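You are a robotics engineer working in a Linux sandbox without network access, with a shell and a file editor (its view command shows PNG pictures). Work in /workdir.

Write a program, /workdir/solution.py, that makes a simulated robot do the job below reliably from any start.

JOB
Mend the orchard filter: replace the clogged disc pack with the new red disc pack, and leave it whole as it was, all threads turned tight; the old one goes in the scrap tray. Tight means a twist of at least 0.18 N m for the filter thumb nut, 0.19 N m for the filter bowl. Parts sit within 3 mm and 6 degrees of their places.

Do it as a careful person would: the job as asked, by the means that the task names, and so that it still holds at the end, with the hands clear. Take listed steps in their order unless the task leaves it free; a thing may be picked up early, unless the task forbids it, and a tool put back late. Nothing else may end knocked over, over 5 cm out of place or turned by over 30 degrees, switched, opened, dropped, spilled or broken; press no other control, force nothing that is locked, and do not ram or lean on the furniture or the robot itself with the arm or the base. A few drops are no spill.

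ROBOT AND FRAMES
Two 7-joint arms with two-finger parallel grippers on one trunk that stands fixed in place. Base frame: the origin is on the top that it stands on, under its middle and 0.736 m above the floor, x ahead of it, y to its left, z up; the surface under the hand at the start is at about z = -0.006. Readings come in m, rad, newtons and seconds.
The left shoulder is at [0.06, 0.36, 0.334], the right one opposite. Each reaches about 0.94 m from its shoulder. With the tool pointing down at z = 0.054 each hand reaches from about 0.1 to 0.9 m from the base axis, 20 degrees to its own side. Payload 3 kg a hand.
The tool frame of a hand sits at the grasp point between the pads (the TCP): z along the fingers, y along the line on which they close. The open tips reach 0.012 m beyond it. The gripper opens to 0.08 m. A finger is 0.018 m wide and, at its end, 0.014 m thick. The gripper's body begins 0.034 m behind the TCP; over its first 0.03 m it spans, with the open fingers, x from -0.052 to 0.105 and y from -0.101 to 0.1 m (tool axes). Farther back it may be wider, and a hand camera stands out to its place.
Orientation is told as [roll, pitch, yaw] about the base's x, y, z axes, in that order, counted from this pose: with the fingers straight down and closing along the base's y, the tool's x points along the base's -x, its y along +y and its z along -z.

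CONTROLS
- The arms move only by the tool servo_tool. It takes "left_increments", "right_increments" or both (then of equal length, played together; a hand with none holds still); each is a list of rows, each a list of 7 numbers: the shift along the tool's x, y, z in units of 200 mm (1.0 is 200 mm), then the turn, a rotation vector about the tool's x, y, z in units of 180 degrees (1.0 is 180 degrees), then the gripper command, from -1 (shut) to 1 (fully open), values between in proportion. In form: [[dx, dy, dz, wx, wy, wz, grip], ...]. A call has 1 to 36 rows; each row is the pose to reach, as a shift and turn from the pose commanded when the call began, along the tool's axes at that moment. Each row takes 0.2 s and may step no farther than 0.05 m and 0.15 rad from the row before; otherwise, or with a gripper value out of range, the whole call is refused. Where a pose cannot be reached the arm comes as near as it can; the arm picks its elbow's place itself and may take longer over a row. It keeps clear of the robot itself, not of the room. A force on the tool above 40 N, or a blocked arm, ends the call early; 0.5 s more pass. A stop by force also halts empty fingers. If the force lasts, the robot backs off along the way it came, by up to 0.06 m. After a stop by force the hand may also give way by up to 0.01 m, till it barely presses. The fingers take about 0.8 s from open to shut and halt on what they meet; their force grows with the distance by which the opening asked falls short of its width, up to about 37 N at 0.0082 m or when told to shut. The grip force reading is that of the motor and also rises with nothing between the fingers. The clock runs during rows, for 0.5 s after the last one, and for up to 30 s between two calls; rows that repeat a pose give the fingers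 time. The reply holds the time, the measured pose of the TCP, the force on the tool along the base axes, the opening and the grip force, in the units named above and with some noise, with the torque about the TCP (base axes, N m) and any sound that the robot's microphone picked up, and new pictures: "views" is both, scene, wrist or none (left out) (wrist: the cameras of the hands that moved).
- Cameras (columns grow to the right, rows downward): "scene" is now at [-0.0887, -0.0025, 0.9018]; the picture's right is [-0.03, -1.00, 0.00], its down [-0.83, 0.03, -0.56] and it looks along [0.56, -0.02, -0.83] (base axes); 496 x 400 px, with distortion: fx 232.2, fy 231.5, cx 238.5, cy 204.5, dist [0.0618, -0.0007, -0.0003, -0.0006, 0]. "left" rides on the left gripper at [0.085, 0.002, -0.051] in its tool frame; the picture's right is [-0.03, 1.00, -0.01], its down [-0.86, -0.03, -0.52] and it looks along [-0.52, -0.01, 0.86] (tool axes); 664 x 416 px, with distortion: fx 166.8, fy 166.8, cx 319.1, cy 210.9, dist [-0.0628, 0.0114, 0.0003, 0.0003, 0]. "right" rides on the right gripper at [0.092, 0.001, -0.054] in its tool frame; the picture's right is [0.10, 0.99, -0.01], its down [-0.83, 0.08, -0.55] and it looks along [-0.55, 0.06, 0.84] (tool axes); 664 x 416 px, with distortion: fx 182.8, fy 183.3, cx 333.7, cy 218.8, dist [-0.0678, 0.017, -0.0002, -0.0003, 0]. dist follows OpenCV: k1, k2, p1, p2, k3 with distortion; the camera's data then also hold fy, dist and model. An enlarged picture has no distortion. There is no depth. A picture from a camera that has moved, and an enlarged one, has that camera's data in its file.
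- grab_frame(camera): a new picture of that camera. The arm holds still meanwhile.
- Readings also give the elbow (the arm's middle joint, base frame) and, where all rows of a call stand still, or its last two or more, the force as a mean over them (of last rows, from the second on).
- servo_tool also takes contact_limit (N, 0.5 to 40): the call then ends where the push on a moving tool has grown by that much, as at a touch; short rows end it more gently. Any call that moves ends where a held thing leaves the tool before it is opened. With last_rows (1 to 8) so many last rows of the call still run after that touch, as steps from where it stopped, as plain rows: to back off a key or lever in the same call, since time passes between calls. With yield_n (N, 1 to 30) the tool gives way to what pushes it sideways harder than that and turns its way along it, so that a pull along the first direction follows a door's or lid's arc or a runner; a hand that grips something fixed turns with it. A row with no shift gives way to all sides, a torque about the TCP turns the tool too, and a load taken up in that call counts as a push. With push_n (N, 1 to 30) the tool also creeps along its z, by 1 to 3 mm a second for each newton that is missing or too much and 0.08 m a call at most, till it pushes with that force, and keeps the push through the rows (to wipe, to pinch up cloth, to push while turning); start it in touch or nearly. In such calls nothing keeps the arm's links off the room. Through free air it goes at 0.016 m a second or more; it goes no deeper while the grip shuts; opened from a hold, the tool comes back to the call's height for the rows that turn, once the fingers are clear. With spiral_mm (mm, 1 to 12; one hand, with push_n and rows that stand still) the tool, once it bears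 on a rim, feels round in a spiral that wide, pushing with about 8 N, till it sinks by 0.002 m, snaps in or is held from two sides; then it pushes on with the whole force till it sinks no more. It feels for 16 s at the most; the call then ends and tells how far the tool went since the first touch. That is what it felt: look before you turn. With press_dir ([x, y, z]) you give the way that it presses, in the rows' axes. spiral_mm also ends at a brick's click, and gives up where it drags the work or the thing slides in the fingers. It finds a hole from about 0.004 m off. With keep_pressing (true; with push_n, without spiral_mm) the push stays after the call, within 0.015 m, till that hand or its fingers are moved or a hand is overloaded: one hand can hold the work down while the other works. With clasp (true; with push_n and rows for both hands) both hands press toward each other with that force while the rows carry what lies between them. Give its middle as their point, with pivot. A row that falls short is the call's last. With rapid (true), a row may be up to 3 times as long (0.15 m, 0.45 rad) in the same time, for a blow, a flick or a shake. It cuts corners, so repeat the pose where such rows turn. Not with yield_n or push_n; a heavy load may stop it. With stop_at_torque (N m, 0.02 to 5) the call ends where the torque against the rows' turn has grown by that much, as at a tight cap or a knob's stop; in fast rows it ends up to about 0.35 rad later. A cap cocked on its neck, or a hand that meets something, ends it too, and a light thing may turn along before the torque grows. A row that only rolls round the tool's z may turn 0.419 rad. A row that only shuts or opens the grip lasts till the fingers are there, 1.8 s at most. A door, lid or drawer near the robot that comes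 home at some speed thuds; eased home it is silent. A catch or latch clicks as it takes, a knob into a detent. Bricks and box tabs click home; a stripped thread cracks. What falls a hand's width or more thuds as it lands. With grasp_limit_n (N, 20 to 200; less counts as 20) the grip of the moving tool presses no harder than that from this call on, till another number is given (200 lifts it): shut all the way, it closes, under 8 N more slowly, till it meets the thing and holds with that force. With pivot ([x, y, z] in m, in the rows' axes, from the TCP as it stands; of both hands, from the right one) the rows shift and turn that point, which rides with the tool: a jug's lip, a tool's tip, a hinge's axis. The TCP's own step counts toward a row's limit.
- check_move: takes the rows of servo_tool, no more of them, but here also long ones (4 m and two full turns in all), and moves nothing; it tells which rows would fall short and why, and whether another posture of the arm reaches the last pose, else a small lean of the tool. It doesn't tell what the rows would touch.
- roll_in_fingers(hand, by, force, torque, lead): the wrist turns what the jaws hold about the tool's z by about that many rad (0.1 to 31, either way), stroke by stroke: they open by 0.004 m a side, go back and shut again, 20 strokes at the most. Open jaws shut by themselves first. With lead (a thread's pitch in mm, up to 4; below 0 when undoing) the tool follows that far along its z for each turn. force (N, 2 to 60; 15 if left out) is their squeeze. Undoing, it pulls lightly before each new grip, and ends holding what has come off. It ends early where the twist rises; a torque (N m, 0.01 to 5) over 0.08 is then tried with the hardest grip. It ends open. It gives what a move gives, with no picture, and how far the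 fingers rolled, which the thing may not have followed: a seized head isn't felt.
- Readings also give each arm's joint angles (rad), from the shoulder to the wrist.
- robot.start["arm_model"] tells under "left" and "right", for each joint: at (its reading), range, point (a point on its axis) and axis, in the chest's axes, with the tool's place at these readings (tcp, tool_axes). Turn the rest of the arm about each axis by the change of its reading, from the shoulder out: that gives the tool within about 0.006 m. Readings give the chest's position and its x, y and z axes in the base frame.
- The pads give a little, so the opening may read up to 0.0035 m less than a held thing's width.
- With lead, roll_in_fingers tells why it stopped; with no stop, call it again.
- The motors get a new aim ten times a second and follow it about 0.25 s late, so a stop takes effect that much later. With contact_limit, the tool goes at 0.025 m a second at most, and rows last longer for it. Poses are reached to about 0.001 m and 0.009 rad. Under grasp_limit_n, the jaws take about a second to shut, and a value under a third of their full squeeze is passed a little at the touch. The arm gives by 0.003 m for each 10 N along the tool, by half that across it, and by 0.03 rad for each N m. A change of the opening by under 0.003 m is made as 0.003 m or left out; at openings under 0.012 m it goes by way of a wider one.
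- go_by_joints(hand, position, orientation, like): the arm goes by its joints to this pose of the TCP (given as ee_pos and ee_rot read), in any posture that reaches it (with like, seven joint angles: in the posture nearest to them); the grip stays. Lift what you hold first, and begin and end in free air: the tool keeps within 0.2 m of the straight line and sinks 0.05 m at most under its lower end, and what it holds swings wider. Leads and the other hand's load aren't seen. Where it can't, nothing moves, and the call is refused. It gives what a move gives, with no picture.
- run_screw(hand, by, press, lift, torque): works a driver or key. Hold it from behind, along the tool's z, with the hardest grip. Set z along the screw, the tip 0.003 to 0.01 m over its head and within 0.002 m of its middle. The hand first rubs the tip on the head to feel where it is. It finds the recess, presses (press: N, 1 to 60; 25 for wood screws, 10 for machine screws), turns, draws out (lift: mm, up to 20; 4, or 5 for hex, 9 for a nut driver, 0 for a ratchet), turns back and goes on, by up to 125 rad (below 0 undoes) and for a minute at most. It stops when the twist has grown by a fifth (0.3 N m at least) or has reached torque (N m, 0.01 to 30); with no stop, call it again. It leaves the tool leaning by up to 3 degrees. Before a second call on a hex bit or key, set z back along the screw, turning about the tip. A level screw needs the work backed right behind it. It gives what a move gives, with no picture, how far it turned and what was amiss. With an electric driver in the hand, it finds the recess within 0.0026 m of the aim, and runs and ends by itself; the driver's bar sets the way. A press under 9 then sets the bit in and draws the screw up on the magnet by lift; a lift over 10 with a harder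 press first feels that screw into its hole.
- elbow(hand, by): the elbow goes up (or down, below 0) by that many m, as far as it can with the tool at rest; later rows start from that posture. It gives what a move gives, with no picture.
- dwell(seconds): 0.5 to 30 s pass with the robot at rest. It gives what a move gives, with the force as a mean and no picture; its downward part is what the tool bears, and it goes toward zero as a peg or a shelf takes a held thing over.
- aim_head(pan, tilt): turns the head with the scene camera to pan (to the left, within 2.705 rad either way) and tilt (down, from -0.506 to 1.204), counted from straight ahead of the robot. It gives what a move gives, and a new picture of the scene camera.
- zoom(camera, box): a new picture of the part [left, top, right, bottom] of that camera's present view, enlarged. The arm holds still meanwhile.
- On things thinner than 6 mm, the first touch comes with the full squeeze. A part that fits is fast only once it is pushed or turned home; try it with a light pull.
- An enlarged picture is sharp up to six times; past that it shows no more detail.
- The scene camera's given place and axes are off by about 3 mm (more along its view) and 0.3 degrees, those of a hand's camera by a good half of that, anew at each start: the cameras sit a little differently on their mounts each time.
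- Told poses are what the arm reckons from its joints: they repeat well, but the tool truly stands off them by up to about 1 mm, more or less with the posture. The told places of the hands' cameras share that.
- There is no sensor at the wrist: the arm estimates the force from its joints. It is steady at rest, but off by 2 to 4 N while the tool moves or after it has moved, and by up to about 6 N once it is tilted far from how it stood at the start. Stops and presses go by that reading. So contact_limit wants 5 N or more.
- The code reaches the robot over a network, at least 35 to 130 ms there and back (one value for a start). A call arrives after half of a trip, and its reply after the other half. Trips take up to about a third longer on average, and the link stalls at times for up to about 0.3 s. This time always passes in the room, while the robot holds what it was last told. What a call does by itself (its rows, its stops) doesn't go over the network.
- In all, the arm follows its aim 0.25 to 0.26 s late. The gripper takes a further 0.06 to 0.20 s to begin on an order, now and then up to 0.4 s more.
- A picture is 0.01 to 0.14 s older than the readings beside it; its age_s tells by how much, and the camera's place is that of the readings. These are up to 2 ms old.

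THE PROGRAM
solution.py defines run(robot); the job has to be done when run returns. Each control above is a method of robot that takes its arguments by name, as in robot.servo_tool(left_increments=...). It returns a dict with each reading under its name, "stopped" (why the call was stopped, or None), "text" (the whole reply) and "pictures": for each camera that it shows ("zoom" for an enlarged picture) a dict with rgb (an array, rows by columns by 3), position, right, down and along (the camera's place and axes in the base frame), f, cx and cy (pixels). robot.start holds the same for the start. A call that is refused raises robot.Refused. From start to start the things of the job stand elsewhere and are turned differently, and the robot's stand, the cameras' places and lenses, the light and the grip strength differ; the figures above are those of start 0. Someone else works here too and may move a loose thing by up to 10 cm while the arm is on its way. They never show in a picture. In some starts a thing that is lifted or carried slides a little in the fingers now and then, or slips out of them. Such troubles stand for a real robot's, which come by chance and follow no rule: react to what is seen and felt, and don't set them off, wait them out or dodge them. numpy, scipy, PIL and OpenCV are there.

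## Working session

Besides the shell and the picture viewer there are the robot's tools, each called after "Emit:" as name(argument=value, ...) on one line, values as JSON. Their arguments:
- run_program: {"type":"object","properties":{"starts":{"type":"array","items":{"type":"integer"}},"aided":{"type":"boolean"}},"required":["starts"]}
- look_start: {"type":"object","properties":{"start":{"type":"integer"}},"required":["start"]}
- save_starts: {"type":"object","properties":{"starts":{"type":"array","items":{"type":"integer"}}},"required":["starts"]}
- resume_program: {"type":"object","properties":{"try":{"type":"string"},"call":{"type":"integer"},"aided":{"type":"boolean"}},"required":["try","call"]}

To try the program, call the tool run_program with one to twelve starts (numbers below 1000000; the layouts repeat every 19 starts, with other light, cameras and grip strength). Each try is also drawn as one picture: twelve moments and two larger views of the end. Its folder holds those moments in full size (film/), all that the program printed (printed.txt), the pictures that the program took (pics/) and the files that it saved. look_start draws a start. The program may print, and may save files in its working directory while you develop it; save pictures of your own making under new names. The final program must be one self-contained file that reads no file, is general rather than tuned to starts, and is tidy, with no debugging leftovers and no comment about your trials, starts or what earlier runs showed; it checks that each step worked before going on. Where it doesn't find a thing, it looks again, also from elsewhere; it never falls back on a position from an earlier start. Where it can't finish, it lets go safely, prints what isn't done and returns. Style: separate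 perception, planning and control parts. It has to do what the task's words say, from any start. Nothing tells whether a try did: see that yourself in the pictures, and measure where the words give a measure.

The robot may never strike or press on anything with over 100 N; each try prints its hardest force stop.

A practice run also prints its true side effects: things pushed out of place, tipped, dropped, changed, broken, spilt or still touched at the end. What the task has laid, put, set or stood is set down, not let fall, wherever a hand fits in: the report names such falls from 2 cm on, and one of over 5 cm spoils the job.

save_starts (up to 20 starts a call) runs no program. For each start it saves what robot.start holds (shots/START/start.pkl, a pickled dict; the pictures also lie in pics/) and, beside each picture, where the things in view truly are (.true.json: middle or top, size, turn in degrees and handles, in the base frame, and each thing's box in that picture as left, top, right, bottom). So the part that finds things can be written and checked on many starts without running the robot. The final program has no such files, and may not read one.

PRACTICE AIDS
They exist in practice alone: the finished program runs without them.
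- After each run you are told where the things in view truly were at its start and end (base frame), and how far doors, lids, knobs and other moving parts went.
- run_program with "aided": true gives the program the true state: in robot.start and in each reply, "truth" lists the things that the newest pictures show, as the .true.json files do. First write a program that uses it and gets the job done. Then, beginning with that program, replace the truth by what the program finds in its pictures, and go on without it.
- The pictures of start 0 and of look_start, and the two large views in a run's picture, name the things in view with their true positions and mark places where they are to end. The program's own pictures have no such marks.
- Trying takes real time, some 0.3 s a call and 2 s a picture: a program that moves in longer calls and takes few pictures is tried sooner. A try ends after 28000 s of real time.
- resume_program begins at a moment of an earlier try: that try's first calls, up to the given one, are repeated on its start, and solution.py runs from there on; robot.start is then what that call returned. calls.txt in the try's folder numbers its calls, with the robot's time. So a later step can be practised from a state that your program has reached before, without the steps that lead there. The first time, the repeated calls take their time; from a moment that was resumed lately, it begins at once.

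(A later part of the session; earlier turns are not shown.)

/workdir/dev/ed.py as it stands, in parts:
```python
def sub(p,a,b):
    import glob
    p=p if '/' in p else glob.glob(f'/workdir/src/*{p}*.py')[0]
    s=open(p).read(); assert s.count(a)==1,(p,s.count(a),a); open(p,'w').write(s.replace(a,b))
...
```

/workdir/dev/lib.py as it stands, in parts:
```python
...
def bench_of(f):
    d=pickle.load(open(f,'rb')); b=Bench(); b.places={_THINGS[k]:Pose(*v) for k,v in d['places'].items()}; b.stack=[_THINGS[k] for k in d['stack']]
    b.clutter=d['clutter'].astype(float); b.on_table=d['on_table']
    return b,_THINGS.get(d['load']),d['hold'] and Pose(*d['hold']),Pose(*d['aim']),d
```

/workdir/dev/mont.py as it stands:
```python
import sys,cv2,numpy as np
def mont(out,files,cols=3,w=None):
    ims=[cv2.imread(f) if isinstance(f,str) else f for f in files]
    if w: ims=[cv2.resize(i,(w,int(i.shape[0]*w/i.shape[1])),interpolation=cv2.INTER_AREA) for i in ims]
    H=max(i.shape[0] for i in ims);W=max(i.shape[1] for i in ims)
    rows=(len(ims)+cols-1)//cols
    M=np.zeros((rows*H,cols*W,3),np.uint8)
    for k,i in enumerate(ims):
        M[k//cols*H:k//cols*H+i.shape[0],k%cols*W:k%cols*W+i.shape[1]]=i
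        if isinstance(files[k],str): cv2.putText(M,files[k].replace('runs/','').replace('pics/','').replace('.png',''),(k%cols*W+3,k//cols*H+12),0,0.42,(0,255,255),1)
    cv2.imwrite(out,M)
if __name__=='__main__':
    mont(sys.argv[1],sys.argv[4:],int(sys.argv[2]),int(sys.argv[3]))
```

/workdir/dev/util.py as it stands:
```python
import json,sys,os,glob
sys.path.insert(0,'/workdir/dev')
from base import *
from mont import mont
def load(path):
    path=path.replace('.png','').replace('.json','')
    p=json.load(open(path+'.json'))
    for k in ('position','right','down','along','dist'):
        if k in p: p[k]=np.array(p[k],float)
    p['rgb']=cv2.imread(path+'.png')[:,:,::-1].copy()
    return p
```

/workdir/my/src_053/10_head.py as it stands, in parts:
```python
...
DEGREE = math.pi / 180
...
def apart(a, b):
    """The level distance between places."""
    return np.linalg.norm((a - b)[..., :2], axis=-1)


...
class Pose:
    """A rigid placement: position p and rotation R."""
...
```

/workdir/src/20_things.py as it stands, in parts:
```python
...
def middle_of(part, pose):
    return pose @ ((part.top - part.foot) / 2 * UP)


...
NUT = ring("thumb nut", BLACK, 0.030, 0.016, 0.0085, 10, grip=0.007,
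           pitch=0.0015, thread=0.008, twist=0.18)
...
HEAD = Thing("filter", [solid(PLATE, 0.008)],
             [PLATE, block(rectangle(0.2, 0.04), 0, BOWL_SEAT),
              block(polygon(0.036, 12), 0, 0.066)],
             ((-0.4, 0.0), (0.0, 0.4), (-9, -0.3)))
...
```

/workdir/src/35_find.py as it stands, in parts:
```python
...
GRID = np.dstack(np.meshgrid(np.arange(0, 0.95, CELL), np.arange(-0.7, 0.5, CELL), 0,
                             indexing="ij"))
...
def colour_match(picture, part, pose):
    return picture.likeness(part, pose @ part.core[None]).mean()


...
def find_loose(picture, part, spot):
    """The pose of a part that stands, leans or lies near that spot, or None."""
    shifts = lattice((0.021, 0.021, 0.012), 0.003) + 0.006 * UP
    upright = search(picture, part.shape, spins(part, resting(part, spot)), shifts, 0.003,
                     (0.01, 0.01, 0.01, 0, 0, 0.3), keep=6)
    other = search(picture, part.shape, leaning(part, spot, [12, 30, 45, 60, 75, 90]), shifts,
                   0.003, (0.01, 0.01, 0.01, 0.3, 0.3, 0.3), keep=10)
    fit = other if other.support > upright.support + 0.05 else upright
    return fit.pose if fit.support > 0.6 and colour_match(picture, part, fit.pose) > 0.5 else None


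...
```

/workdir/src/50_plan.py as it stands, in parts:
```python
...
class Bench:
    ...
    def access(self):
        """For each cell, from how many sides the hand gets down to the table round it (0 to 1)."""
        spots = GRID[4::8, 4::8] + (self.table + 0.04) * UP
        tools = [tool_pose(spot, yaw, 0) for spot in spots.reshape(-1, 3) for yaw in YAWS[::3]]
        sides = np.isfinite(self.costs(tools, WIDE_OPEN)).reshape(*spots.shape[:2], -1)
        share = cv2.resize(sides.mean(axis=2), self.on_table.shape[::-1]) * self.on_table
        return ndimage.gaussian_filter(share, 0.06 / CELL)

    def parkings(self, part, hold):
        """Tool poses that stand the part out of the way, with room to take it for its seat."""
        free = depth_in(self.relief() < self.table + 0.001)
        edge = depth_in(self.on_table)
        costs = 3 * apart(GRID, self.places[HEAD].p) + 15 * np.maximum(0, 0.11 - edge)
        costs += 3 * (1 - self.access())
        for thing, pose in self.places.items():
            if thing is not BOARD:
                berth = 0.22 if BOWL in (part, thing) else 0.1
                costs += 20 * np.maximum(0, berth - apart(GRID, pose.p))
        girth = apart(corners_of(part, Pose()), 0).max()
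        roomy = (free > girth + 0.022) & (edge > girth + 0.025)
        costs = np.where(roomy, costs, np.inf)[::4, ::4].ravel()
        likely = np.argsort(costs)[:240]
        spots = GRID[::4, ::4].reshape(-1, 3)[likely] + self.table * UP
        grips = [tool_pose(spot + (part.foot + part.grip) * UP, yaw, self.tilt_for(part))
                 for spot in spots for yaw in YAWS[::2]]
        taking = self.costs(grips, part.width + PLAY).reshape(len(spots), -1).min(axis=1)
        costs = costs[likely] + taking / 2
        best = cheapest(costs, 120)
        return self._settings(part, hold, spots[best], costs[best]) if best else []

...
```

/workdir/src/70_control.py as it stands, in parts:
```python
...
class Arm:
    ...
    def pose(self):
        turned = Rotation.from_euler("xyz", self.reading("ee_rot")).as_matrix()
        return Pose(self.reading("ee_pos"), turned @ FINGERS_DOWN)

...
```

```bash
cd /workdir && cat dev/t47.py; echo ------; cat dev/t48.py; echo ------; cat dev/lib.py; echo ------; cat dev/hooks.py; echo -----; cat dev/x_lie.py; echo -----; cat dev/x_drop.py; echo ----; cat dev/x_2005.py; cat dev/ed.py; cat dev/summ.sh
```

```text
exec(open('/workdir/dev/lib.py').read())
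import multiprocessing as mp
L={}
for dd in sorted(glob.glob('runs/04[34]_start*')):
    L[int(dd.split('start')[1])%19]=sorted(glob.glob(dd+'/b*.pkl'))[0]
def risk(b,part,p,rng,n):
    free=depth_in(b.relief()<b.table+0.02); bad=0;k=0
    while k<n:
        s=min(1,rng.uniform(0,2)); spot=(s*p+(1-s)*b.places[HEAD].p+rng.normal(0,0.05,3))*LEVEL+b.table*UP
        pose=resting(part,spot,turn(math.pi/2*heading(rng.uniform(0,7))) if rng.random()<(0.8 if part is BOWL else 0.3) else np.eye(3))
        pose=pose.shifted((pose.p-pose@((part.top-part.foot)/2*UP))*LEVEL)
        if free[cells_of(corners_of(part,pose))].min()<=0: continue
        k+=1
        bad+=not(b.on_table[cells_of(spot)] and (b.grips(part,pose,0.0,SIDE_TILT) or b.grips(part,pose,*TILTS) or b.makeshift_grips(part,pose)))
    return bad/n
def one(a):
    global WEIGHT
    l,WEIGHT=a; rng=np.random.default_rng(l)
    b,part,hold,aim,d=bench_of(L[l]); b.stack=[CLOGGED,YELLOW,BLUE,COLLAR,NUT,BOWL]; R=[];C=[];D=[]
    holds={}
    for part in (BOWL,NUT,COLLAR,BLUE,YELLOW):
        g=b.grips(part,b.seat(part),b.tilt_for(part)); holds[part]=g[0].inverse()@b.seat(part); b.stack.pop()
        t=b.parkings(part,holds[part])
        if not t: return None
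        pose=t[0]@holds[part]; R.append(risk(b,part,pose.p,rng,100 if part is BOWL else 40)); b.places[part]=pose; D.append(apart(pose.p,b.places[HEAD].p))
    r=b.relief()-b.table
    im=cv2.applyColorMap(np.clip(np.sqrt(np.maximum(r,0)/0.28)*255,0,255).astype(np.uint8),cv2.COLORMAP_JET); im[~b.on_table]//=2
    b.stack=[]
    for part in (RED,YELLOW,BLUE,COLLAR,NUT,BOWL):
        g=b.grips(part,b.places[part],b.tilt_for(part))
        if not g: C+=[9,9]
        else:
            c=b.costs(g[:1],part.width+PLAY,[part])[0]; h=g[0].inverse()@b.places.pop(part); f=b.fittings(part,h)
            C+=[c,b.costs(f[:1],part.width+PLAY,[SPINDLE,*b.stack])[0] if f else 9]
        b.stack.append(part)
    return R,C,D,np.ascontiguousarray(im[::-1,::-1])
for W in eval(sys.argv[1]):
    with mp.Pool(2) as P: X_=P.map(one,[(l,W) for l in sorted(L)])
    R,C,D=(np.array([x[k] for x in X_]) for k in range(3))
    print(W,'risk',R.mean(axis=0).round(3),'cost mean %.2f'%C.mean(),'worst',np.sort(C.max(axis=1))[-4:].round(1),'dist',D.mean(axis=0).round(2),flush=True)
    mont('my/a_%g_%g.png'%W,[x[3] for x in X_],5,320)
------
exec(open('/workdir/dev/lib.py').read())
import multiprocessing as mp
L={}
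for dd in sorted(glob.glob('runs/04[34]_start*')):
    L[int(dd.split('start')[1])%19]=sorted(glob.glob(dd+'/b*.pkl'))[0]
def risk(b,part,p,rng,n):
    free=depth_in(b.relief()<b.table+0.02); bad=0;k=0
    while k<n:
        s=min(1,rng.uniform(0,2)); spot=(s*p+(1-s)*b.places[HEAD].p+rng.normal(0,0.05,3))*LEVEL+b.table*UP
        pose=resting(part,spot,turn(math.pi/2*heading(rng.uniform(0,7))) if rng.random()<(0.8 if part is BOWL else 0.3) else np.eye(3))
        pose=pose.shifted((pose.p-pose@((part.top-part.foot)/2*UP))*LEVEL)
        if free[cells_of(corners_of(part,pose))].min()<=0: continue
        k+=1
        bad+=not(b.on_table[cells_of(spot)] and (b.grips(part,pose,0.0,SIDE_TILT) or b.grips(part,pose,*TILTS) or b.makeshift_grips(part,pose)))
    return bad/n
def one(a):
    global WEIGHT
    l,WEIGHT=a; rng=np.random.default_rng(l)
    b,part,hold,aim,d=bench_of(L[l]); b.stack=[CLOGGED,YELLOW,BLUE,COLLAR,NUT,BOWL]; R=[];C=[];D=[]
    holds={}
    for part in (BOWL,NUT,COLLAR,BLUE,YELLOW):
        g=b.grips(part,b.seat(part),b.tilt_for(part)); holds[part]=g[0].inverse()@b.seat(part); b.stack.pop()
        t=b.parkings(part,holds[part])
        if not t: return None
        pose=t[0]@holds[part]; R.append(0); b.places[part]=pose; D.append(apart(pose.p,b.places[HEAD].p))
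    r=b.relief()-b.table
    im=cv2.applyColorMap(np.clip(np.sqrt(np.maximum(r,0)/0.28)*255,0,255).astype(np.uint8),cv2.COLORMAP_JET); im[~b.on_table]//=2
    b.stack=[]
    for part in (RED,YELLOW,BLUE,COLLAR,NUT,BOWL):
        g=b.grips(part,b.places[part],b.tilt_for(part))
        if not g: C+=[9,9]
        else:
            c=b.costs(g[:1],part.width+PLAY,[part])[0]; h=g[0].inverse()@b.places.pop(part); f=b.fittings(part,h)
            C+=[c,b.costs(f[:1],part.width+PLAY,[SPINDLE,*b.stack])[0] if f else 9]
        b.stack.append(part)
    return R,C,D,np.ascontiguousarray(im[::-1,::-1])
for W in eval(sys.argv[1]):
    with mp.Pool(2) as P: X_=P.map(one,[(l,W) for l in sorted(L)])
    R,C,D=(np.array([x[k] for x in X_]) for k in range(3))
    print(W,'risk',R.mean(axis=0).round(3),'cost mean %.2f'%C.mean(),'worst',np.sort(C.max(axis=1))[-4:].round(1),'dist',D.mean(axis=0).round(2),flush=True)
    print([(l,int(k),round(float(C[l,k]),1)) for l in range(19) for k in np.where(C[l]>3.3)[0]])
    mont('my/a_%g_%g.png'%W,[x[3] for x in X_],5,320)
------
import glob,pickle,json,sys,time
for _f in sorted(glob.glob('/workdir/src/*.py')): exec(compile(open(_f).read(),_f,'exec'))
sys.path.insert(0,'/workdir/dev')
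from mont import mont
from util import load, truth
np.set_printoptions(precision=4,suppress=True,linewidth=200)
def tool_of(r): return Pose(r['right_ee_pos'],Rotation.from_euler('xyz',r['right_ee_rot']).as_matrix()@FINGERS_DOWN)
def draw(pic,shape,pose,im=None,col=(0,0,255),txt=None):
    if im is None: im=np.ascontiguousarray(pic.rgb[:,:,::-1].astype(np.uint8))
    for u,v in pic.project(pic.outline(shape,pose)[0]): cv2.circle(im,(int(u*16),int(v*16)),20,col,-1,cv2.LINE_AA,4)
    if txt: cv2.putText(im,txt,(5,25),0,0.8,(0,0,255),2)
    return im
S7=[1,2,3,4,6,8,9,12,15,16]
def log7(s): return pickle.load(open(f'/workdir/runs/007_start{s}/log.pkl','rb'))
def log13(s): return pickle.load(open(f'/workdir/runs/0{13 if s<10 else 14}_start{s}/log.pkl','rb'))
_THINGS={t.name:t for t in list(globals().values()) if isinstance(t,Thing)}
def dec(x):
    k,v=x
    return Picture(v) if k=='pic' else _THINGS[v] if k=='thing' else Pose(*v) if k=='pose' else [dec(y) for y in v] if k=='list' else v
def case(f):
    n,a,r,t=pickle.load(open(f,'rb')); return n,[dec(x) for x in a],dec(r),t
def show_case(f):
    n,a,r,t=case(f); pic=a[0]; im=np.ascontiguousarray(pic.rgb[:,:,::-1].astype(np.uint8))
    if isinstance(r,Pose) and isinstance(a[1],Thing): draw(pic,a[1].shape,a[2]@r if n=='find_held' else r,im)
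    cv2.putText(im,f.replace('runs/',''),(5,20),0,0.6,(0,0,255),2); return im
def bench_of(f):
    d=pickle.load(open(f,'rb')); b=Bench(); b.places={_THINGS[k]:Pose(*v) for k,v in d['places'].items()}; b.stack=[_THINGS[k] for k in d['stack']]
    b.clutter=d['clutter'].astype(float); b.on_table=d['on_table']
    return b,_THINGS.get(d['load']),d['hold'] and Pose(*d['hold']),Pose(*d['aim']),d
------


# ---------------- dev hooks ----------------
import pickle, time, traceback, os
np.set_printoptions(precision=1,suppress=True,linewidth=220)
_LOG=open('dev.log','w'); _N=[0]; _TR={}; _CL=[0.0]; _SUP=[]
def log(*a): print(f'[{_N[0]} {_CL[0]:.0f}]',*a,file=_LOG,flush=True)
class _Proxy:
    def __init__(s,r): s.r=r; s.start=r.start; s.Refused=r.Refused
    def __getattr__(s,n):
        f=getattr(s.r,n)
        def g(**k):
            r=f(**k); _N[0]+=1; _CL[0]=r.get('clock',_CL[0])
            if r.get('pictures'):
                _TR.clear(); t=r.get('truth') or []
                for o in (t['things'] if isinstance(t,dict) else t): _TR[o['name']]=o
            ex=[l for l in r['text'].split('\n') if not l.startswith(('left_','right_','chest','head pan','clock','left joints','right joints','stops so far','truth')) and 'times; it has' not in l]
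            if n=='check_move':
                if 'fall short' in r['text']: log('   check:',r['text'][28:150])
            elif n in('elbow','go_by_joints'): log(n,'    elbow',np.array(r['right_joint angles']),r['stopped'])
            elif n not in('zoom','grab_frame') and (ex or r['stopped']):
                log('   ',n,'|'.join(ex)[:200].replace('the force on the tool changed by as much as was asked; the commanded pose now lies on the row\'s line, as far along as the tool got','TOUCH'),'z %.1f'%(1000*r['right_ee_pos'][2]),'F',np.array(r['right_wrist_force']),'Tz',r['right_torque'][2],'w',r['right_grip_width'])
            return r
        return g
_NAME={'collar':'filter collar','thumb nut':'filter thumb nut','bowl':'filter bowl'}
def _true(part):
    o=_TR.get(_NAME.get(part.name,part.name))
    if o is None: return None,None
    return np.array(o['centre']),o['tilt']
def _err(part,pose):
    c,t=_true(part)
    if c is None or pose is None: return ''
    return f'ERR {1000*(pose@((part.top-part.foot)/2*UP)-c)} lean {pose.lean/DEGREE:.1f}/{t}'
_search=search
def search(*a,**k):
    f=_search(*a,**k); _SUP.append(round(f.support,2)); return f
def _enc(x):
    if isinstance(x,Picture): return ('pic',dict(rgb=x.rgb.astype(np.uint8),position=x.pose.p,right=x.pose.R[:,0],down=x.pose.R[:,1],along=x.pose.R[:,2],f=x.focal[0],cx=x.centre[0],cy=x.centre[1]))
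    if isinstance(x,Thing): return ('thing',x.name)
    if isinstance(x,Pose): return ('pose',(x.p,x.R))
    if isinstance(x,(tuple,list)): return ('list',[_enc(y) for y in x])
    return ('raw',x)
def _wrap_find(name):
    f=globals()[name]
    def g(*a):
        _SUP.clear(); t=time.process_time(); r=f(*a); t=time.process_time()-t
        pickle.dump((name,[_enc(x) for x in a],_enc(r),dict(_TR)),open(f'f{_N[0]:03d}_{name}.pkl','wb'))
        part=next((x for x in a if isinstance(x,Thing)),None); info=''
        if r is None: info='NONE'
        elif name=='find_held': info=f'hold {1000*r.p} tilt {tilt_in(r)/DEGREE:.1f} (was {1000*a[3].p} {tilt_in(a[3])/DEGREE:.1f}) '+_err(part,a[2]@r)
        elif name=='find_pads': info=1000*r.p
        elif name=='read_packs': info=[p.name for p in r]
        elif name=='find_spindle': info=f'off {1000*(r.p-a[1].p)}'+(f" ERR {1000*(r.p-_TR['filter head']['centre'])[:2]}" if 'filter head' in _TR else '')
        elif isinstance(part,Part): info=f'off {1000*(r.p-getattr(a[2],"p",a[2]))} lean {r.lean/DEGREE:.1f} '+_err(part,r)
        else: info=1000*r.p
        log('  ',name,part.name if part else '',_SUP,info,f'{t:.1f}s'); return r
    globals()[name]=g
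for _n in [n for n in list(globals()) if n.startswith('find_') or n=='read_packs']: _wrap_find(_n)
def _dump(j):
    b=j.bench
    pickle.dump(dict(places={t.name:(p.p,p.R) for t,p in b.places.items()},stack=[t.name for t in b.stack],clutter=b.clutter.astype(np.float16),on_table=b.on_table,load=j.load and j.load.name,hold=j.hold and (j.hold.p,j.hold.R),aim=(j.arm.aim.p,j.arm.aim.R),opening=j.arm.opening,mount=(j.eyes.mount.p,j.eyes.mount.R),scene_error=j.eyes.scene_error,scene=j.overview and _enc(j.overview.picture),explained=j.overview and j.overview.explained),open(f'b{_N[0]:03d}.pkl','wb'))
_cl=Bench.clears
def _cl2(s,L,q,path):
    r=_cl(s,L,q,path)
    Q=np.array([q,*L.follow(q,path)]); P=L.skins(Q); g=np.min(P[...,2]-s.relief((),MARGINS[0],0.015)[cells_of(P)],axis=1)
    if r and g.min()<0.015: log('   NEAR gap %.3f'%g.min())
    if not r:
        log('   UNCLEAR yaw %.0f tilt %.0f gap %.3f at %d/%d bend %.2f'%(yaw_of(path[-1])/DEGREE,tilt_of(path[-1])/DEGREE,g.min(),g.argmin(),len(g),Q[:,5].min()))
    return r
Bench.clears=_cl2
_fo=Arm.follow
def _fo2(s,path,**o):
    q=s.angles; r=_fo(s,path,**o)
    if r and len(path)>6 and not o and s.side=='right':
        p=list(s.linkage.follow(q,path))[-1]; A,B=s.linkage.skins([p,s.angles]); e=np.linalg.norm(A-B,axis=1).reshape(len(FOREARM),-1).max(axis=1)
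        log('   PRED wrist %.0f mid %.0f elbow %.0f q6 %.2f'%(1000*e[:2].max(),1000*e[4],1000*e[6],p[5]-s.angles[5]))
    return r
Arm.follow=_fo2
_oa=Arm.on_aim.fget
def _oa2(s):
    r=_oa(s)
    if not r:
        d,a=s.aim.step_to(s.pose); log('   OFFAIM mm',1000*(s.pose.p-s.aim.p),'mrad',1000*a,'F',np.array(s.reading('wrist_force')),'q',s.angles)
    return r
Arm.on_aim=property(_oa2)
_mt=Arm.mean_twist
def _mt2(s,a):
    r=_mt(s,a); log('    mean twist %.3f gf %.0f'%(r,s.reading('gripper_force'))); return r
Arm.mean_twist=_mt2
_ov=Overview.__init__
def _ov2(s,p,t):
    pickle.dump(('overview',[_enc(p),_enc(t)],_enc(None),dict(_TR)),open(f'f{_N[0]:03d}_overview.pkl','wb')); _ov(s,p,t)
Overview.__init__=_ov2
def _wrap(cls,name):
    f=getattr(cls,name)
    def g(s,*a,**k):
        if name in ('park','put_on','pick_up','discard'): _dump(s)
        if name!='approach': log(name,*[x.name for x in a if isinstance(x,Thing)])
        try: r=f(s,*a,**k)
        except Trouble as e:
            if not hasattr(e,'seen'): e.seen=1; log('TROUBLE',e); _dump(s)
            raise
        if name=='approach': log('   at',np.round(1000*r.p),'yaw %.0f tilt %.0f'%(yaw_of(r)/DEGREE,tilt_of(r)/DEGREE),'gaps',np.round(1000*s.bench.gaps([r],np.zeros((0,3)),[SPINDLE,*s.bench.stack],MARGINS)[:,0]) if HEAD in s.bench.places else '','q',np.array(s.arm.reading('joint angles')))
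        return r
    setattr(cls,name,g)
for _n in ('get_ready','survey','approach','remove','install','take_off','pick_up','park','discard','put_on','screw_on','unscrew','finish'): _wrap(Job,_n)
_run=run
def run(robot):
    try: _run(_Proxy(robot))
    except Exception: log(traceback.format_exc()); print('CRASH',traceback.format_exc()[-300:])
def _restore(robot,f):
    d=pickle.load(open(f,'rb')); T={t.name:t for t in list(globals().values()) if isinstance(t,Thing)}
    r=_Proxy(robot); st=dict(r.dwell(seconds=0.5)); st['pictures']={c:r.grab_frame(camera=c)['pictures'][c] for c in ('scene','right')}; st['arm_model']=pickle.load(open('/workdir/shots/0/start.pkl','rb'))['arm_model']; r.start=st
    j=Job(r); b=j.bench; b.places={T[k]:Pose(*v) for k,v in d['places'].items()}; b.stack=[T[k] for k in d['stack']]
    b.clutter=d['clutter'].astype(float); b.on_table=d['on_table']; j.load=T.get(d['load']); j.hold=d['hold'] and Pose(*d['hold'])
    j.arm.aim=Pose(*d['aim']); j.arm.opening=d['opening']; j.eyes.mount=Pose(*d['mount']); j.eyes.scene_error=d['scene_error']
    j.overview=Overview(Picture(d['scene'][1]),b.table)
    if 'explained' in d: j.overview.explained=d['explained']
    return j
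-----

def run(robot):
    f=open('/workdir/dev/resume.txt').read().split()
    j=_restore(robot,f[0])
    if len(f)>1: j.load=None; j.arm.aim=j.arm.pose; j.arm.opening=j.arm.reading('grip_width')
    try:
        for part in (RED,YELLOW,BLUE,COLLAR,NUT,BOWL):
            if part not in j.bench.stack:
                j.persist(partial(j.install,part)); print('done',part.name); break
    except Exception: print(traceback.format_exc()[-400:])
    j.persist(j.finish)
-----
_rng=None; _DROP={}
_ap=Job.approach
def _approach(s,*a,**k):
    if s.load and _DROP.get(s.load.name) and _DROP[s.load.name].pop(0):
        def follow(path,**o):
            del s.arm.follow
            n=int(_rng.integers(1,max(2,min(len(path),9)))); part=path[:n+2]
            rows=s.arm._rows(s.arm.aim.steps_along(part))
            for r in rows['right_increments'][n-1:]: r[6]=1.0
            s.arm.reply=s.arm.robot.servo_tool(**rows); s.arm.aim=part[-1]; s.arm.open_to(0.08); s.arm.open_to(0)
            log('DROPPED',s.load.name,np.round(1000*s.arm.aim.p)); raise Trouble('dev drop')
        s.arm.follow=follow
    return _ap(s,*a,**k)
Job.approach=_approach
----

def run(robot):
    r=_Proxy(robot); st=dict(r.dwell(seconds=0.5)); st['pictures']={c:r.grab_frame(camera=c)['pictures'][c] for c in ('scene','right')}; s0=pickle.load(open('/workdir/shots/0/start.pkl','rb')); st['arm_model']=s0['arm_model']; r.start=st
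    j=Job(r); st=dict(st); st['right_joint angles']=s0['right_joint angles']; r.start=st
    try:
        j.arm.open_to(WIDE_OPEN); j.arm.move(j.arm.aim.at_height(0.42)); j.eyes.calibrate()
        j.bench.stack.pop(); j.survey()
        nut=j.see_seated(NUT,reach=0.024); error=j.bench.seat(NUT).p-nut.p
        j.eyes.scene_error+=error*LEVEL; j.bench.places={HEAD:j.bench.places[HEAD].shifted(-error)}
        d=dict(__import__('json').load(open('/workdir/runs/045_start2005/pics/024_zoom.json'))); d['rgb']=cv2.imread('/workdir/runs/045_start2005/pics/024_zoom.png')[:,:,::-1].copy()
        fh=j.eyes.from_head
        def old(points):
            p=Picture(d); p.pose=p.pose.shifted(-j.eyes.scene_error); p.balance(); return p
        j.eyes.from_head=old; j.survey(); j.eyes.from_head=fh
        j.bench.places[RED]=j.overview.sightings(RED,1)[0]; j.note_clutter()
        j.bench.places[BOWL]=resting(BOWL,np.array([0.3,0.25,j.bench.table]))
        j.remove(BOWL); print('done')
    except Exception: print(traceback.format_exc()[-400:])
def sub(p,a,b):
    import glob
    p=p if '/' in p else glob.glob(f'/workdir/src/*{p}*.py')[0]
    s=open(p).read(); assert s.count(a)==1,(p,s.count(a),a); open(p,'w').write(s.replace(a,b))
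def between(p,a,b,new):
    import glob
    p=p if '/' in p else glob.glob(f'/workdir/src/*{p}*.py')[0]
    s=open(p).read(); assert s.count(a)==1,(p,a); i=s.index(a); j=s.index(b,i+1); open(p,'w').write(s[:i]+new+s[j:])
cd /workdir/runs; for d in $1_start*; do echo "== $d $(grep -h 'mean twist' $d/dev.log | awk '{if($7<3) b=$5; else printf "%.2f(gf %s) ", $5-b, $7}')"; grep -h -E "TROUBLE|NONE|heard|Traceback|Error|slid|force on the tool rose" $d/dev.log | cut -c1-170 | head -${2:-8}; done
```

```bash
cd /workdir && grep -n -B12 -A6 "TROUBLE" runs/053_start2005/dev.log | head -60 | cut -c1-230; ls runs/053_start2005 | head -30; cat runs/053_start2005/printed.txt | head; grep -l "slipped\|no longer" runs/*/printed.txt | wc -l
```

```text
12-[18 32]    PRED wrist 1 mid 1 elbow 1 q6 -0.00
13-[18 32]    at [ 400. -600.  420.] yaw 0 tilt 0 gaps [184. 184. 171. 171.] q [-0.  -0.5 -0.5  2.3 -0.2  1.3 -0.4]
14-[19 32] remove bowl
15-[19 32] take_off bowl
16-[22 41]    PRED wrist 1 mid 1 elbow 0 q6 -0.00
17-[22 41]    at [ 455. -114.  189.] yaw 20 tilt 0 gaps [159. 159. 159. 159.] q [ 0.4 -0.2  0.2  2.4  0.   1.   0.2]
18-[24 42]    find_upright bowl [0.99] off [-0.2  0.1 -4.5] lean 0.0 ERR [-0.2  0.1 -0.8] lean 0.0/0 0.1s
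19-[28 50] unscrew bowl
20-[38 72]     servo_tool stopped in row 2 (right hand): TOUCH z 195.5 F [-0.7 -0.9 -0.2] Tz 0.12 w 0.0308
21-[47 88]    find_held bowl [0.8] hold [ 0.2 -0.1  6.1] tilt 0.0 (was [-0.  -0.2  6.4] -0.0) ERR [-0.1  0.1 -0.6] lean 0.1/0 0.1s
22-[47 88] park bowl
23-[49 94]     servo_tool stopped in row 22 (right hand): the held thing left the tool; the commanded pose is now the measured one z 218.8 F [-1.8  0.   0.2] Tz 0.11 w 0.0
24:[49 94] TROUBLE a part slipped out of the fingers
25-[50 96]     servo_tool heard: thud, thud, thud z 218.7 F [-1.7  0.   0.3] Tz 0.11 w 0.0161
26-[51 97] remove bowl
27-[51 97] pick_up bowl
28-[54 100]    PRED wrist 1 mid 1 elbow 1 q6 -0.00
29-[54 100]    at [529. -20. 227.] yaw 120 tilt 30 gaps [165. 165. 149. 131.] q [ 0.6  0.4  0.3  1.8 -0.6  1.2 -0.9]
30-[56 101]    find_loose bowl [0.12, 0.38] NONE 4.3s
--
53-[94 183]    at [337.  -2. 260.] yaw 105 tilt 30 gaps [116.  91.  56.  21.] q [-0.4  0.2  1.5  2.2 -0.5  1.4 -0.5]
54-[97 187] elbow     elbow [-0.3  0.1  1.3  2.2 -0.5  1.3 -0.5] None
55-[99 190]    PRED wrist 4 mid 4 elbow 7 q6 0.02
56-[99 190]    at [ 550. -250.  260.] yaw 90 tilt 30 gaps [225. 225. 225. 223.] q [-0.6  0.1  1.   2.2 -0.6  1.2 -0.9]
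57-[102 193] elbow     elbow [-0.6  0.1  1.   2.2 -0.6  1.2 -0.9] None
58-[104 197]    PRED wrist 2 mid 1 elbow 2 q6 -0.00
59-[104 197]    at [402. 163. 260.] yaw 165 tilt 30 gaps [131. 102.  89.  84.] q [ 0.1  0.5  1.1  1.9 -1.1  1.2 -1.1]
60-[107 202] elbow     elbow [ 0.5  0.3  0.6  1.9 -0.9  1.  -1.3] None
61-[110 208]    PRED wrist 2 mid 1 elbow 2 q6 -0.00
62-[110 208]    at [ 378. -287.  260.] yaw 15 tilt 30 gaps [244. 216. 216. 216.] q [ 0.1 -0.3  0.2  2.5  0.   1.4 -0. ]
63-[114 215]    PRED wrist 1 mid 1 elbow 2 q6 0.00
64-[114 215]    at [298. 163. 260.] yaw 15 tilt 30 gaps [232. 207. 172. 132.] q [0.6 0.4 0.5 1.7 0.2 1.4 0.8]
65:[116 215] TROUBLE the bowl is not to be found within reach
66-[119 225] go_by_joints     elbow [-0.1 -0.5 -0.4  2.3 -0.2  1.3 -0.4] None
67-[119 225] remove bowl
68-[122 231]    PRED wrist 1 mid 1 elbow 1 q6 0.00
69-[122 231]    at [ 455. -114.  189.] yaw 15 tilt 0 gaps [159. 159. 159. 159.] q [ 0.3 -0.2  0.3  2.4  0.1  1.   0.2]
70-[124 232]    find_upright bowl [0.33] NONE 0.1s
71-[124 232] pick_up bowl
--
86-[152 296]    at [565. -15. 260.] yaw 135 tilt 30 gaps [225. 225. 215. 215.] q [ 0.4  0.3  0.3  1.9 -0.7  1.  -1.2]
87-[156 301]    PRED wrist 2 mid 1 elbow 1 q6 -0.00
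88-[156 301]    at [430. -71. 227.] yaw 105 tilt 30 gaps [192. 184. 149. 139.] q [ 0.6  0.2  0.4  2.  -0.5  1.3 -0.6]
89-[158 302]    find_loose bowl [0.56, 0.67] off [ 14.7  -0.8 138.7] lean 12.3 ERR [-684.9 -197.3  781.3] lean 12.3/91 4.2s
90-[160 309]    PRED wrist 1 mid 1 elbow 1 q6 -0.00
91-[160 309]    at [ 550. -250.  260.] yaw 90 tilt 30 gaps [225. 225. 225. 223.] q [ 0.2  0.1  0.2  2.2 -0.5  1.2 -0.9]
92-[164 315]    PRED wrist 2 mid 1 elbow 0 q6 0.01
93-[164 315]    at [ 378. -287.  260.] yaw 15 tilt 30 gaps [244. 216. 216. 216.] q [ 0.1 -0.2  0.1  2.5 -0.   1.4 -0. ]
94-[169 323]    PRED wrist 1 mid 1 elbow 1 q6 -0.01
95-[169 323]    at [402. 163. 260.] yaw 165 tilt 30 gaps [131. 102.  89.  84.] q [ 0.6  0.3  0.5  1.9 -0.8  1.  -1.3]
96-[174 332]    PRED wrist 3 mid 2 elbow 1 q6 0.00
97-[174 332]    at [298. 163. 260.] yaw 15 tilt 30 gaps [232. 207. 172. 132.] q [0.7 0.4 0.4 1.7 0.2 1.4 0.7]
98:[176 333] TROUBLE the bowl is not to be found within reach
99-[179 341] go_by_joints     elbow [-0.1 -0.5 -0.5  2.3 -0.2  1.3 -0.4] None
100-[179 341] remove bowl
101-[182 346]    PRED wrist 2 mid 2 elbow 2 q6 -0.00
102-[182 346]    at [ 455. -114.  189.] yaw 15 tilt 0 gaps [159. 159. 159. 159.] q [ 0.3 -0.2  0.3  2.4  0.1  1.   0.3]
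103-[184 347]    find_upright bowl [0.35] NONE 0.1s
104-[184 347] pick_up bowl
--
b047.pkl
b049.pkl
b051.pkl
b116.pkl
b124.pkl
b176.pkl
b184.pkl
b240.pkl
b248.pkl
b309.pkl
b317.pkl
b378.pkl
calls.txt
dev.log
f007_overview.pkl
f011_find_pads.pkl
f016_find_upright.pkl
f019_overview.pkl
f024_find_upright.pkl
f047_find_held.pkl
f056_find_loose.pkl
f060_overview.pkl
f064_find_loose.pkl
f068_overview.pkl
f073_find_loose.pkl
f077_find_loose.pkl
f081_find_loose.pkl
f086_overview.pkl
f091_find_loose.pkl
f096_overview.pkl
Trying again, since a part slipped out of the fingers.
Trying again, since the bowl is not to be found within reach.
Trying again, since the bowl is not to be found within reach.
Trying again, since the bowl is not to be found within reach.
Trying again, since the bowl is not to be found within reach.
Could not take the bowl off, since the bowl is not to be found within reach.
Not done: the clogged pack is not in the tray.
Not done: the red disc pack is not on the filter.
Not done: the bowl is not on the filter.
34
```

```bash
cd /workdir && time python3 dev/t48.py "[(3,3)]"
```

```text
(3, 3) risk [0. 0. 0. 0. 0.] cost mean 1.47 worst [9. 9. 9. 9.] dist [0.32 0.21 0.25 0.24 0.31]
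[(0, 0, 9.0), (0, 1, 9.0), (1, 0, 9.0), (1, 1, 9.0), (4, 0, 9.0), (4, 1, 9.0), (5, 0, 9.0), (5, 1, 9.0), (7, 0, 9.0), (7, 1, 9.0), (9, 0, 9.0), (9, 1, 9.0), (10, 0, 9.0), (10, 1, 9.0), (11, 0, 3.6), (12, 0, 9.0), (12, 1, 9.0), (13, 0, 9.0), (13, 1, 9.0), (14, 0, 9.0), (14, 1, 9.0), (15, 0, 9.0), (15, 1, 9.0), (16, 0, 9.0), (16, 1, 9.0), (18, 0, 9.0), (18, 1, 9.0)]
real	0m36.792s
user	1m2.700s
sys	0m4.528s
```

View /workdir/my/a_3_3.png

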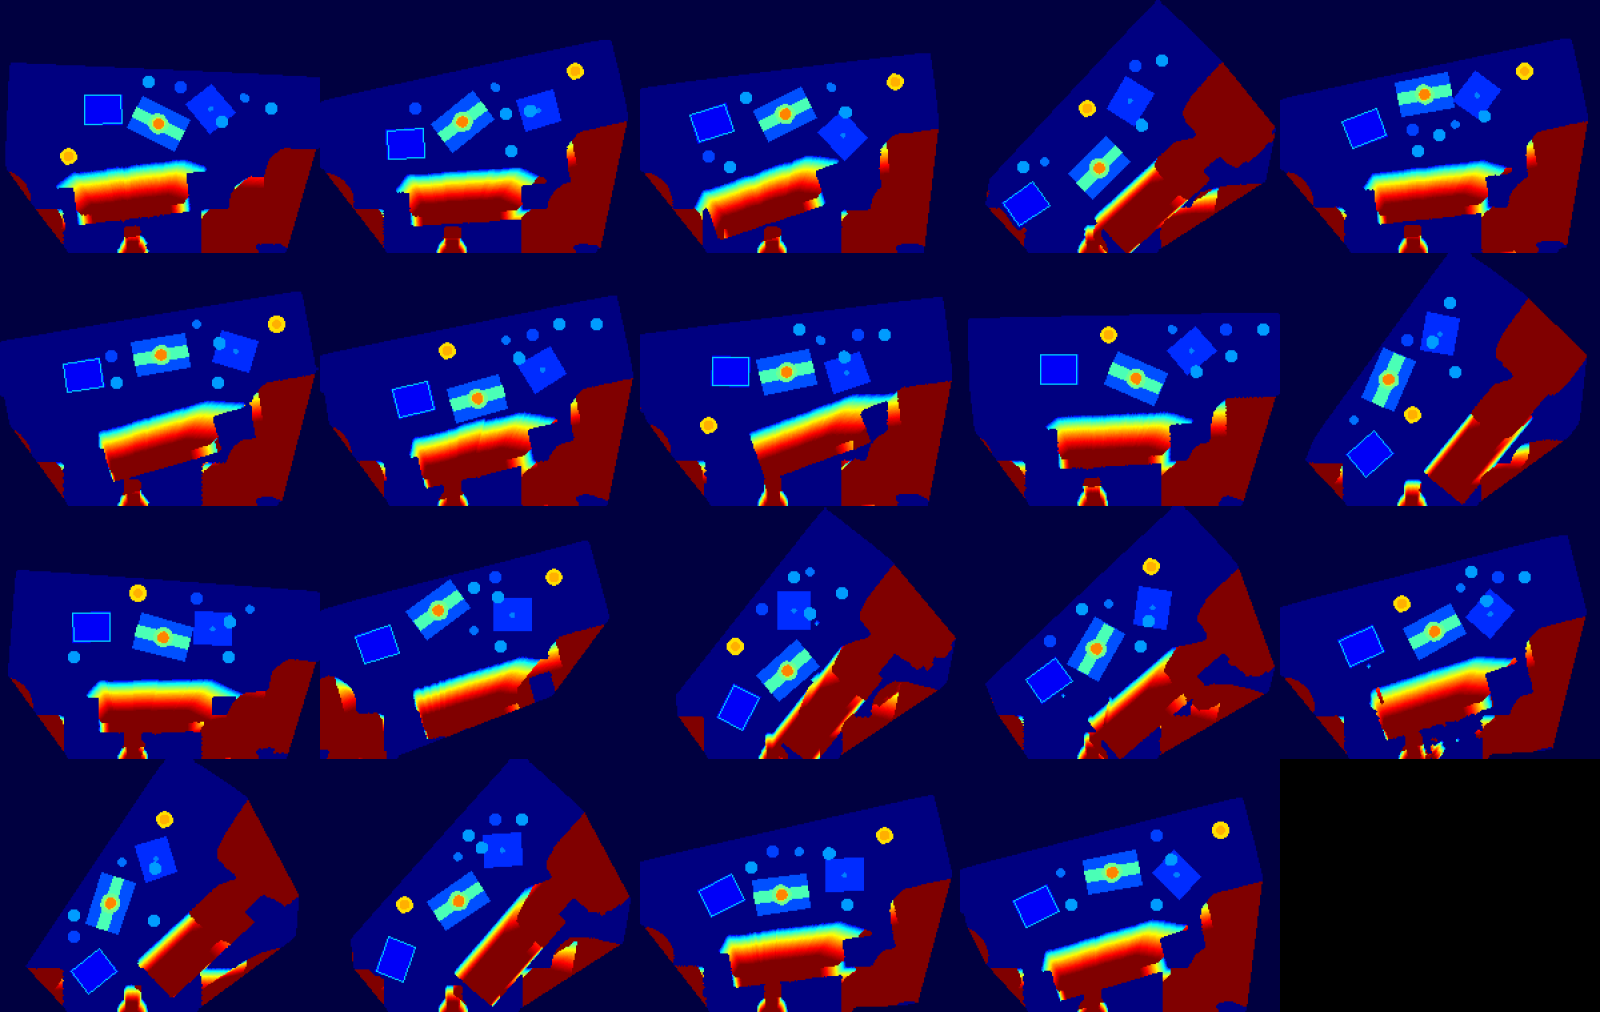

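```bash
cd /workdir && ls runs/053_start2005/film runs/053_start2005/*.png 2>/dev/null; python3 - <<'E'
exec(open('/workdir/dev/lib.py').read())
# all bowl slips: where lost and where it ended
for dd in sorted(glob.glob('runs/0[2-5]*_start*')):
    try: L=open(dd+'/dev.log').read().split('\n')
    except: continue
    for i,l in enumerate(L):
        if 'TROUBLE' in l and ('slipped' in l or 'no longer' in l):
            n=int(l[1:].split()[0])
            try: b,part,hold,aim,d=bench_of(f'{dd}/b{n:03d}.pkl')
            except Exception as e: print(dd,n,'?',repr(e)[:40]); continue
            found=None
            for f in sorted(glob.glob(dd+'/f*_find_loose.pkl')):
                if int(f.split('/f')[-1][:3])>n:
                    nm,a,r,t=pickle.load(open(f,'rb'))
                    if r[0]=='pose': found=Pose(*r[1]); break
            print(dd[5:],n,part and part.name,'lost at',aim.p,'head',b.places[HEAD].p[:2],'found',found and (middle_of(part,found)-aim.p)[:2],found and round(found.lean/DEGREE))
E
```

```text
runs/053_start2005/film.png

runs/053_start2005/film:
00_0s.png
01_26s.png
02_67s.png
03_89s.png
04_113s.png
05_151s.png
06_220s.png
07_281s.png
08_352s.png
09_450s.png
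10_624s.png
11_730s.png
023_start14 157 yellow disc pack lost at [ 0.4754 -0.082   0.1541] head [ 0.4762 -0.0822] found [-0.0651  0.2664] 0
024_start14 208 red disc pack lost at [ 0.5818 -0.2753  0.0729] head [ 0.4762 -0.0822] found [-0.0088 -0.0037] 0
024_start14 334 collar lost at [ 0.5714 -0.0784  0.1412] head [ 0.4762 -0.0822] found [0.0663 0.0453] 0
024_start7 262 yellow disc pack lost at [ 0.6005 -0.2578  0.0846] head [ 0.5005 -0.0523] found [ 0.0292 -0.0488] 0
026_start2 101 bowl lost at [ 0.5989 -0.4774  0.1838] head [ 0.5179 -0.0463] found [-0.0008  0.0001] 0
027_start17 54 bowl lost at [ 0.6196 -0.4403  0.165 ] head [ 0.4383 -0.0333] found [-0.0063  0.0141] 0
027_start17 371 bowl lost at [ 0.5516 -0.4287  0.2217] head [ 0.4383 -0.0336] found [-0.0172  0.0039] 0
028_start20 569 bowl lost at [ 0.6603 -0.4793  0.1857] head [ 0.4898 -0.0372] found [ 0.0008 -0.0005] 0
028_start22 138 blue disc pack lost at [0.2847 0.043  0.1948] head [ 0.317  -0.0253] found [0.126  0.1065] 0
028_start26 141 blue disc pack lost at [ 0.5002 -0.0519  0.163 ] head [ 0.5006 -0.0521] found [-0.0131  0.2049] 0
028_start26 389 collar lost at [ 0.6405 -0.3204  0.0462] head [ 0.5006 -0.0521] found [-0.0002 -0.0005] 0
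028_start29 457 bowl lost at [0.3579 0.1174 0.1902] head [ 0.4545 -0.1144] found [-0.0302  0.0413] 0
032_start20 47 bowl lost at [ 0.4894 -0.0377  0.2331] head [ 0.4896 -0.0376] found [-0.0777  0.2164] 0
032_start20 492 bowl lost at [ 0.6339 -0.3891  0.1851] head [ 0.4898 -0.0374] found [ 0.0122 -0.0197] 32
032_start52 333 thumb nut lost at [0.4699 0.001  0.1368] head [ 0.4756 -0.0824] found [0.0626 0.0463] 0
032_start60 147 blue disc pack lost at [ 0.7    -0.1802  0.0501] head [ 0.3169 -0.0255] found [ 0.0082 -0.0047] 1
032_start66 144 blue disc pack lost at [0.4717 0.0901 0.1676] head [0.4719 0.0905] found [-0.2816  0.0589] 0
035_start20 140 blue disc pack lost at [ 0.5191 -0.1998  0.0896] head [ 0.4898 -0.0375] found [-0.0022  0.0074] 1
035_start25 366 thumb nut lost at [ 0.5367 -0.1814  0.1434] head [ 0.4017 -0.0933] found [ 0.0093 -0.0464] 0
035_start30 290 blue disc pack lost at [ 0.6387 -0.0803  0.0594] head [0.5562 0.053 ] found [0.002  0.0013] 1
035_start35 114 thumb nut lost at [0.3442 0.1138 0.1438] head [ 0.4144 -0.0223] found [0.1339 0.037 ] 90
036_start103 297 blue disc pack lost at [ 0.6101 -0.1215  0.1305] head [ 0.4771 -0.1611] found [-0.0018 -0.0065] 1
036_start105 184 clogged disc pack lost at [0.4715 0.0637 0.0996] head [ 0.4553 -0.1137] found [-0.1036  0.0505] 0
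036_start106 379 thumb nut lost at [0.5298 0.0796 0.2062] head [0.5563 0.053 ] found [-0.1892  0.    ] 0
039_start1004 152 blue disc pack lost at [0.4605 0.1408 0.0584] head [ 0.4147 -0.0221] found [0.0081 0.0013] 1
039_start1004 244 red disc pack lost at [ 0.633  -0.0679  0.0593] head [ 0.4147 -0.0221] found [-0.0155 -0.0256] 1
039_start1004 537 bowl lost at [ 0.7397 -0.2799  0.1844] head [ 0.4147 -0.022 ] found [0.0677 0.0692] 89
039_start1005 261 yellow disc pack lost at [ 0.4151 -0.0819  0.1957] head [ 0.4377 -0.0332] found [-0.0748 -0.0928] 89
039_start1007 276 blue disc pack lost at [ 0.6398 -0.0395  0.0635] head [ 0.4832 -0.0974] found [0.0188 0.0156] 0
043_start216 171 yellow disc pack lost at [ 0.5006 -0.0523  0.1455] head [ 0.5003 -0.0522] found [0.0019 0.2109] 0
044_start222 494 bowl lost at [ 0.7187 -0.3003  0.1846] head [ 0.4107 -0.0135] found [ 0.0017 -0.0004] 0
044_start223 107 thumb nut lost at [ 0.5056 -0.007   0.192 ] head [ 0.4757 -0.0823] found [-0.0027 -0.0054] 0
044_start223 475 bowl lost at [ 0.6811 -0.4788  0.1824] head [ 0.4759 -0.0825] found [ 0.0011 -0.0013] 0
053_start2005 49 bowl lost at [ 0.5536 -0.0637  0.2188] head [ 0.4548 -0.1139] found [-0.091  -0.0681] 12
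053_start5005 45 bowl lost at [ 0.6396 -0.0589  0.1691] head [ 0.4768 -0.1624] found [0.0424 0.0151] 89
053_start5032 410 thumb nut lost at [0.4306 0.036  0.217 ] head [ 0.4148 -0.0224] found [-0.0036 -0.0002] 0
```

```bash
cd /workdir && python3 - <<'E'
exec(open('/workdir/dev/ed.py').read())
sub('plan','''        costs = 3 * apart(GRID, self.places[HEAD].p) + 15 * np.maximum(0, 0.11 - edge)
        costs += 3 * (1 - self.access())
''','''        costs = 3 * apart(GRID, self.places[HEAD].p) + 3 * (1 - self.access())
        costs += 25 * np.maximum(0, 0.105 + part.foot / 3 - edge)
''')
sub('find','''    """The pose of a part that stands, leans or lies near that spot, or None."""
''','''    """The pose of a part that stands, leans or lies near that spot, or None.

    The nut on its side looks like any dark corner, so its outline has to be the clearer.
    """
''')
sub('find','''    return fit.pose if fit.support > 0.6 and colour_match(picture, part, fit.pose) > 0.5 else None
''','''    least = 0.73 if part is NUT and fit.pose.lean > 50 * DEGREE else 0.6
    return fit.pose if fit.support > least and colour_match(picture, part, fit.pose) > 0.5 else None
''')
E
python3 dev/t48.py "[(3,3)]" | head -1
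```

```text
(3, 3) risk [0. 0. 0. 0. 0.] cost mean 1.47 worst [9. 9. 9. 9.] dist [0.31 0.22 0.25 0.2  0.31]Exception ignored on flushing sys.stdout:
BrokenPipeError: [Errno 32] Broken pipe
```

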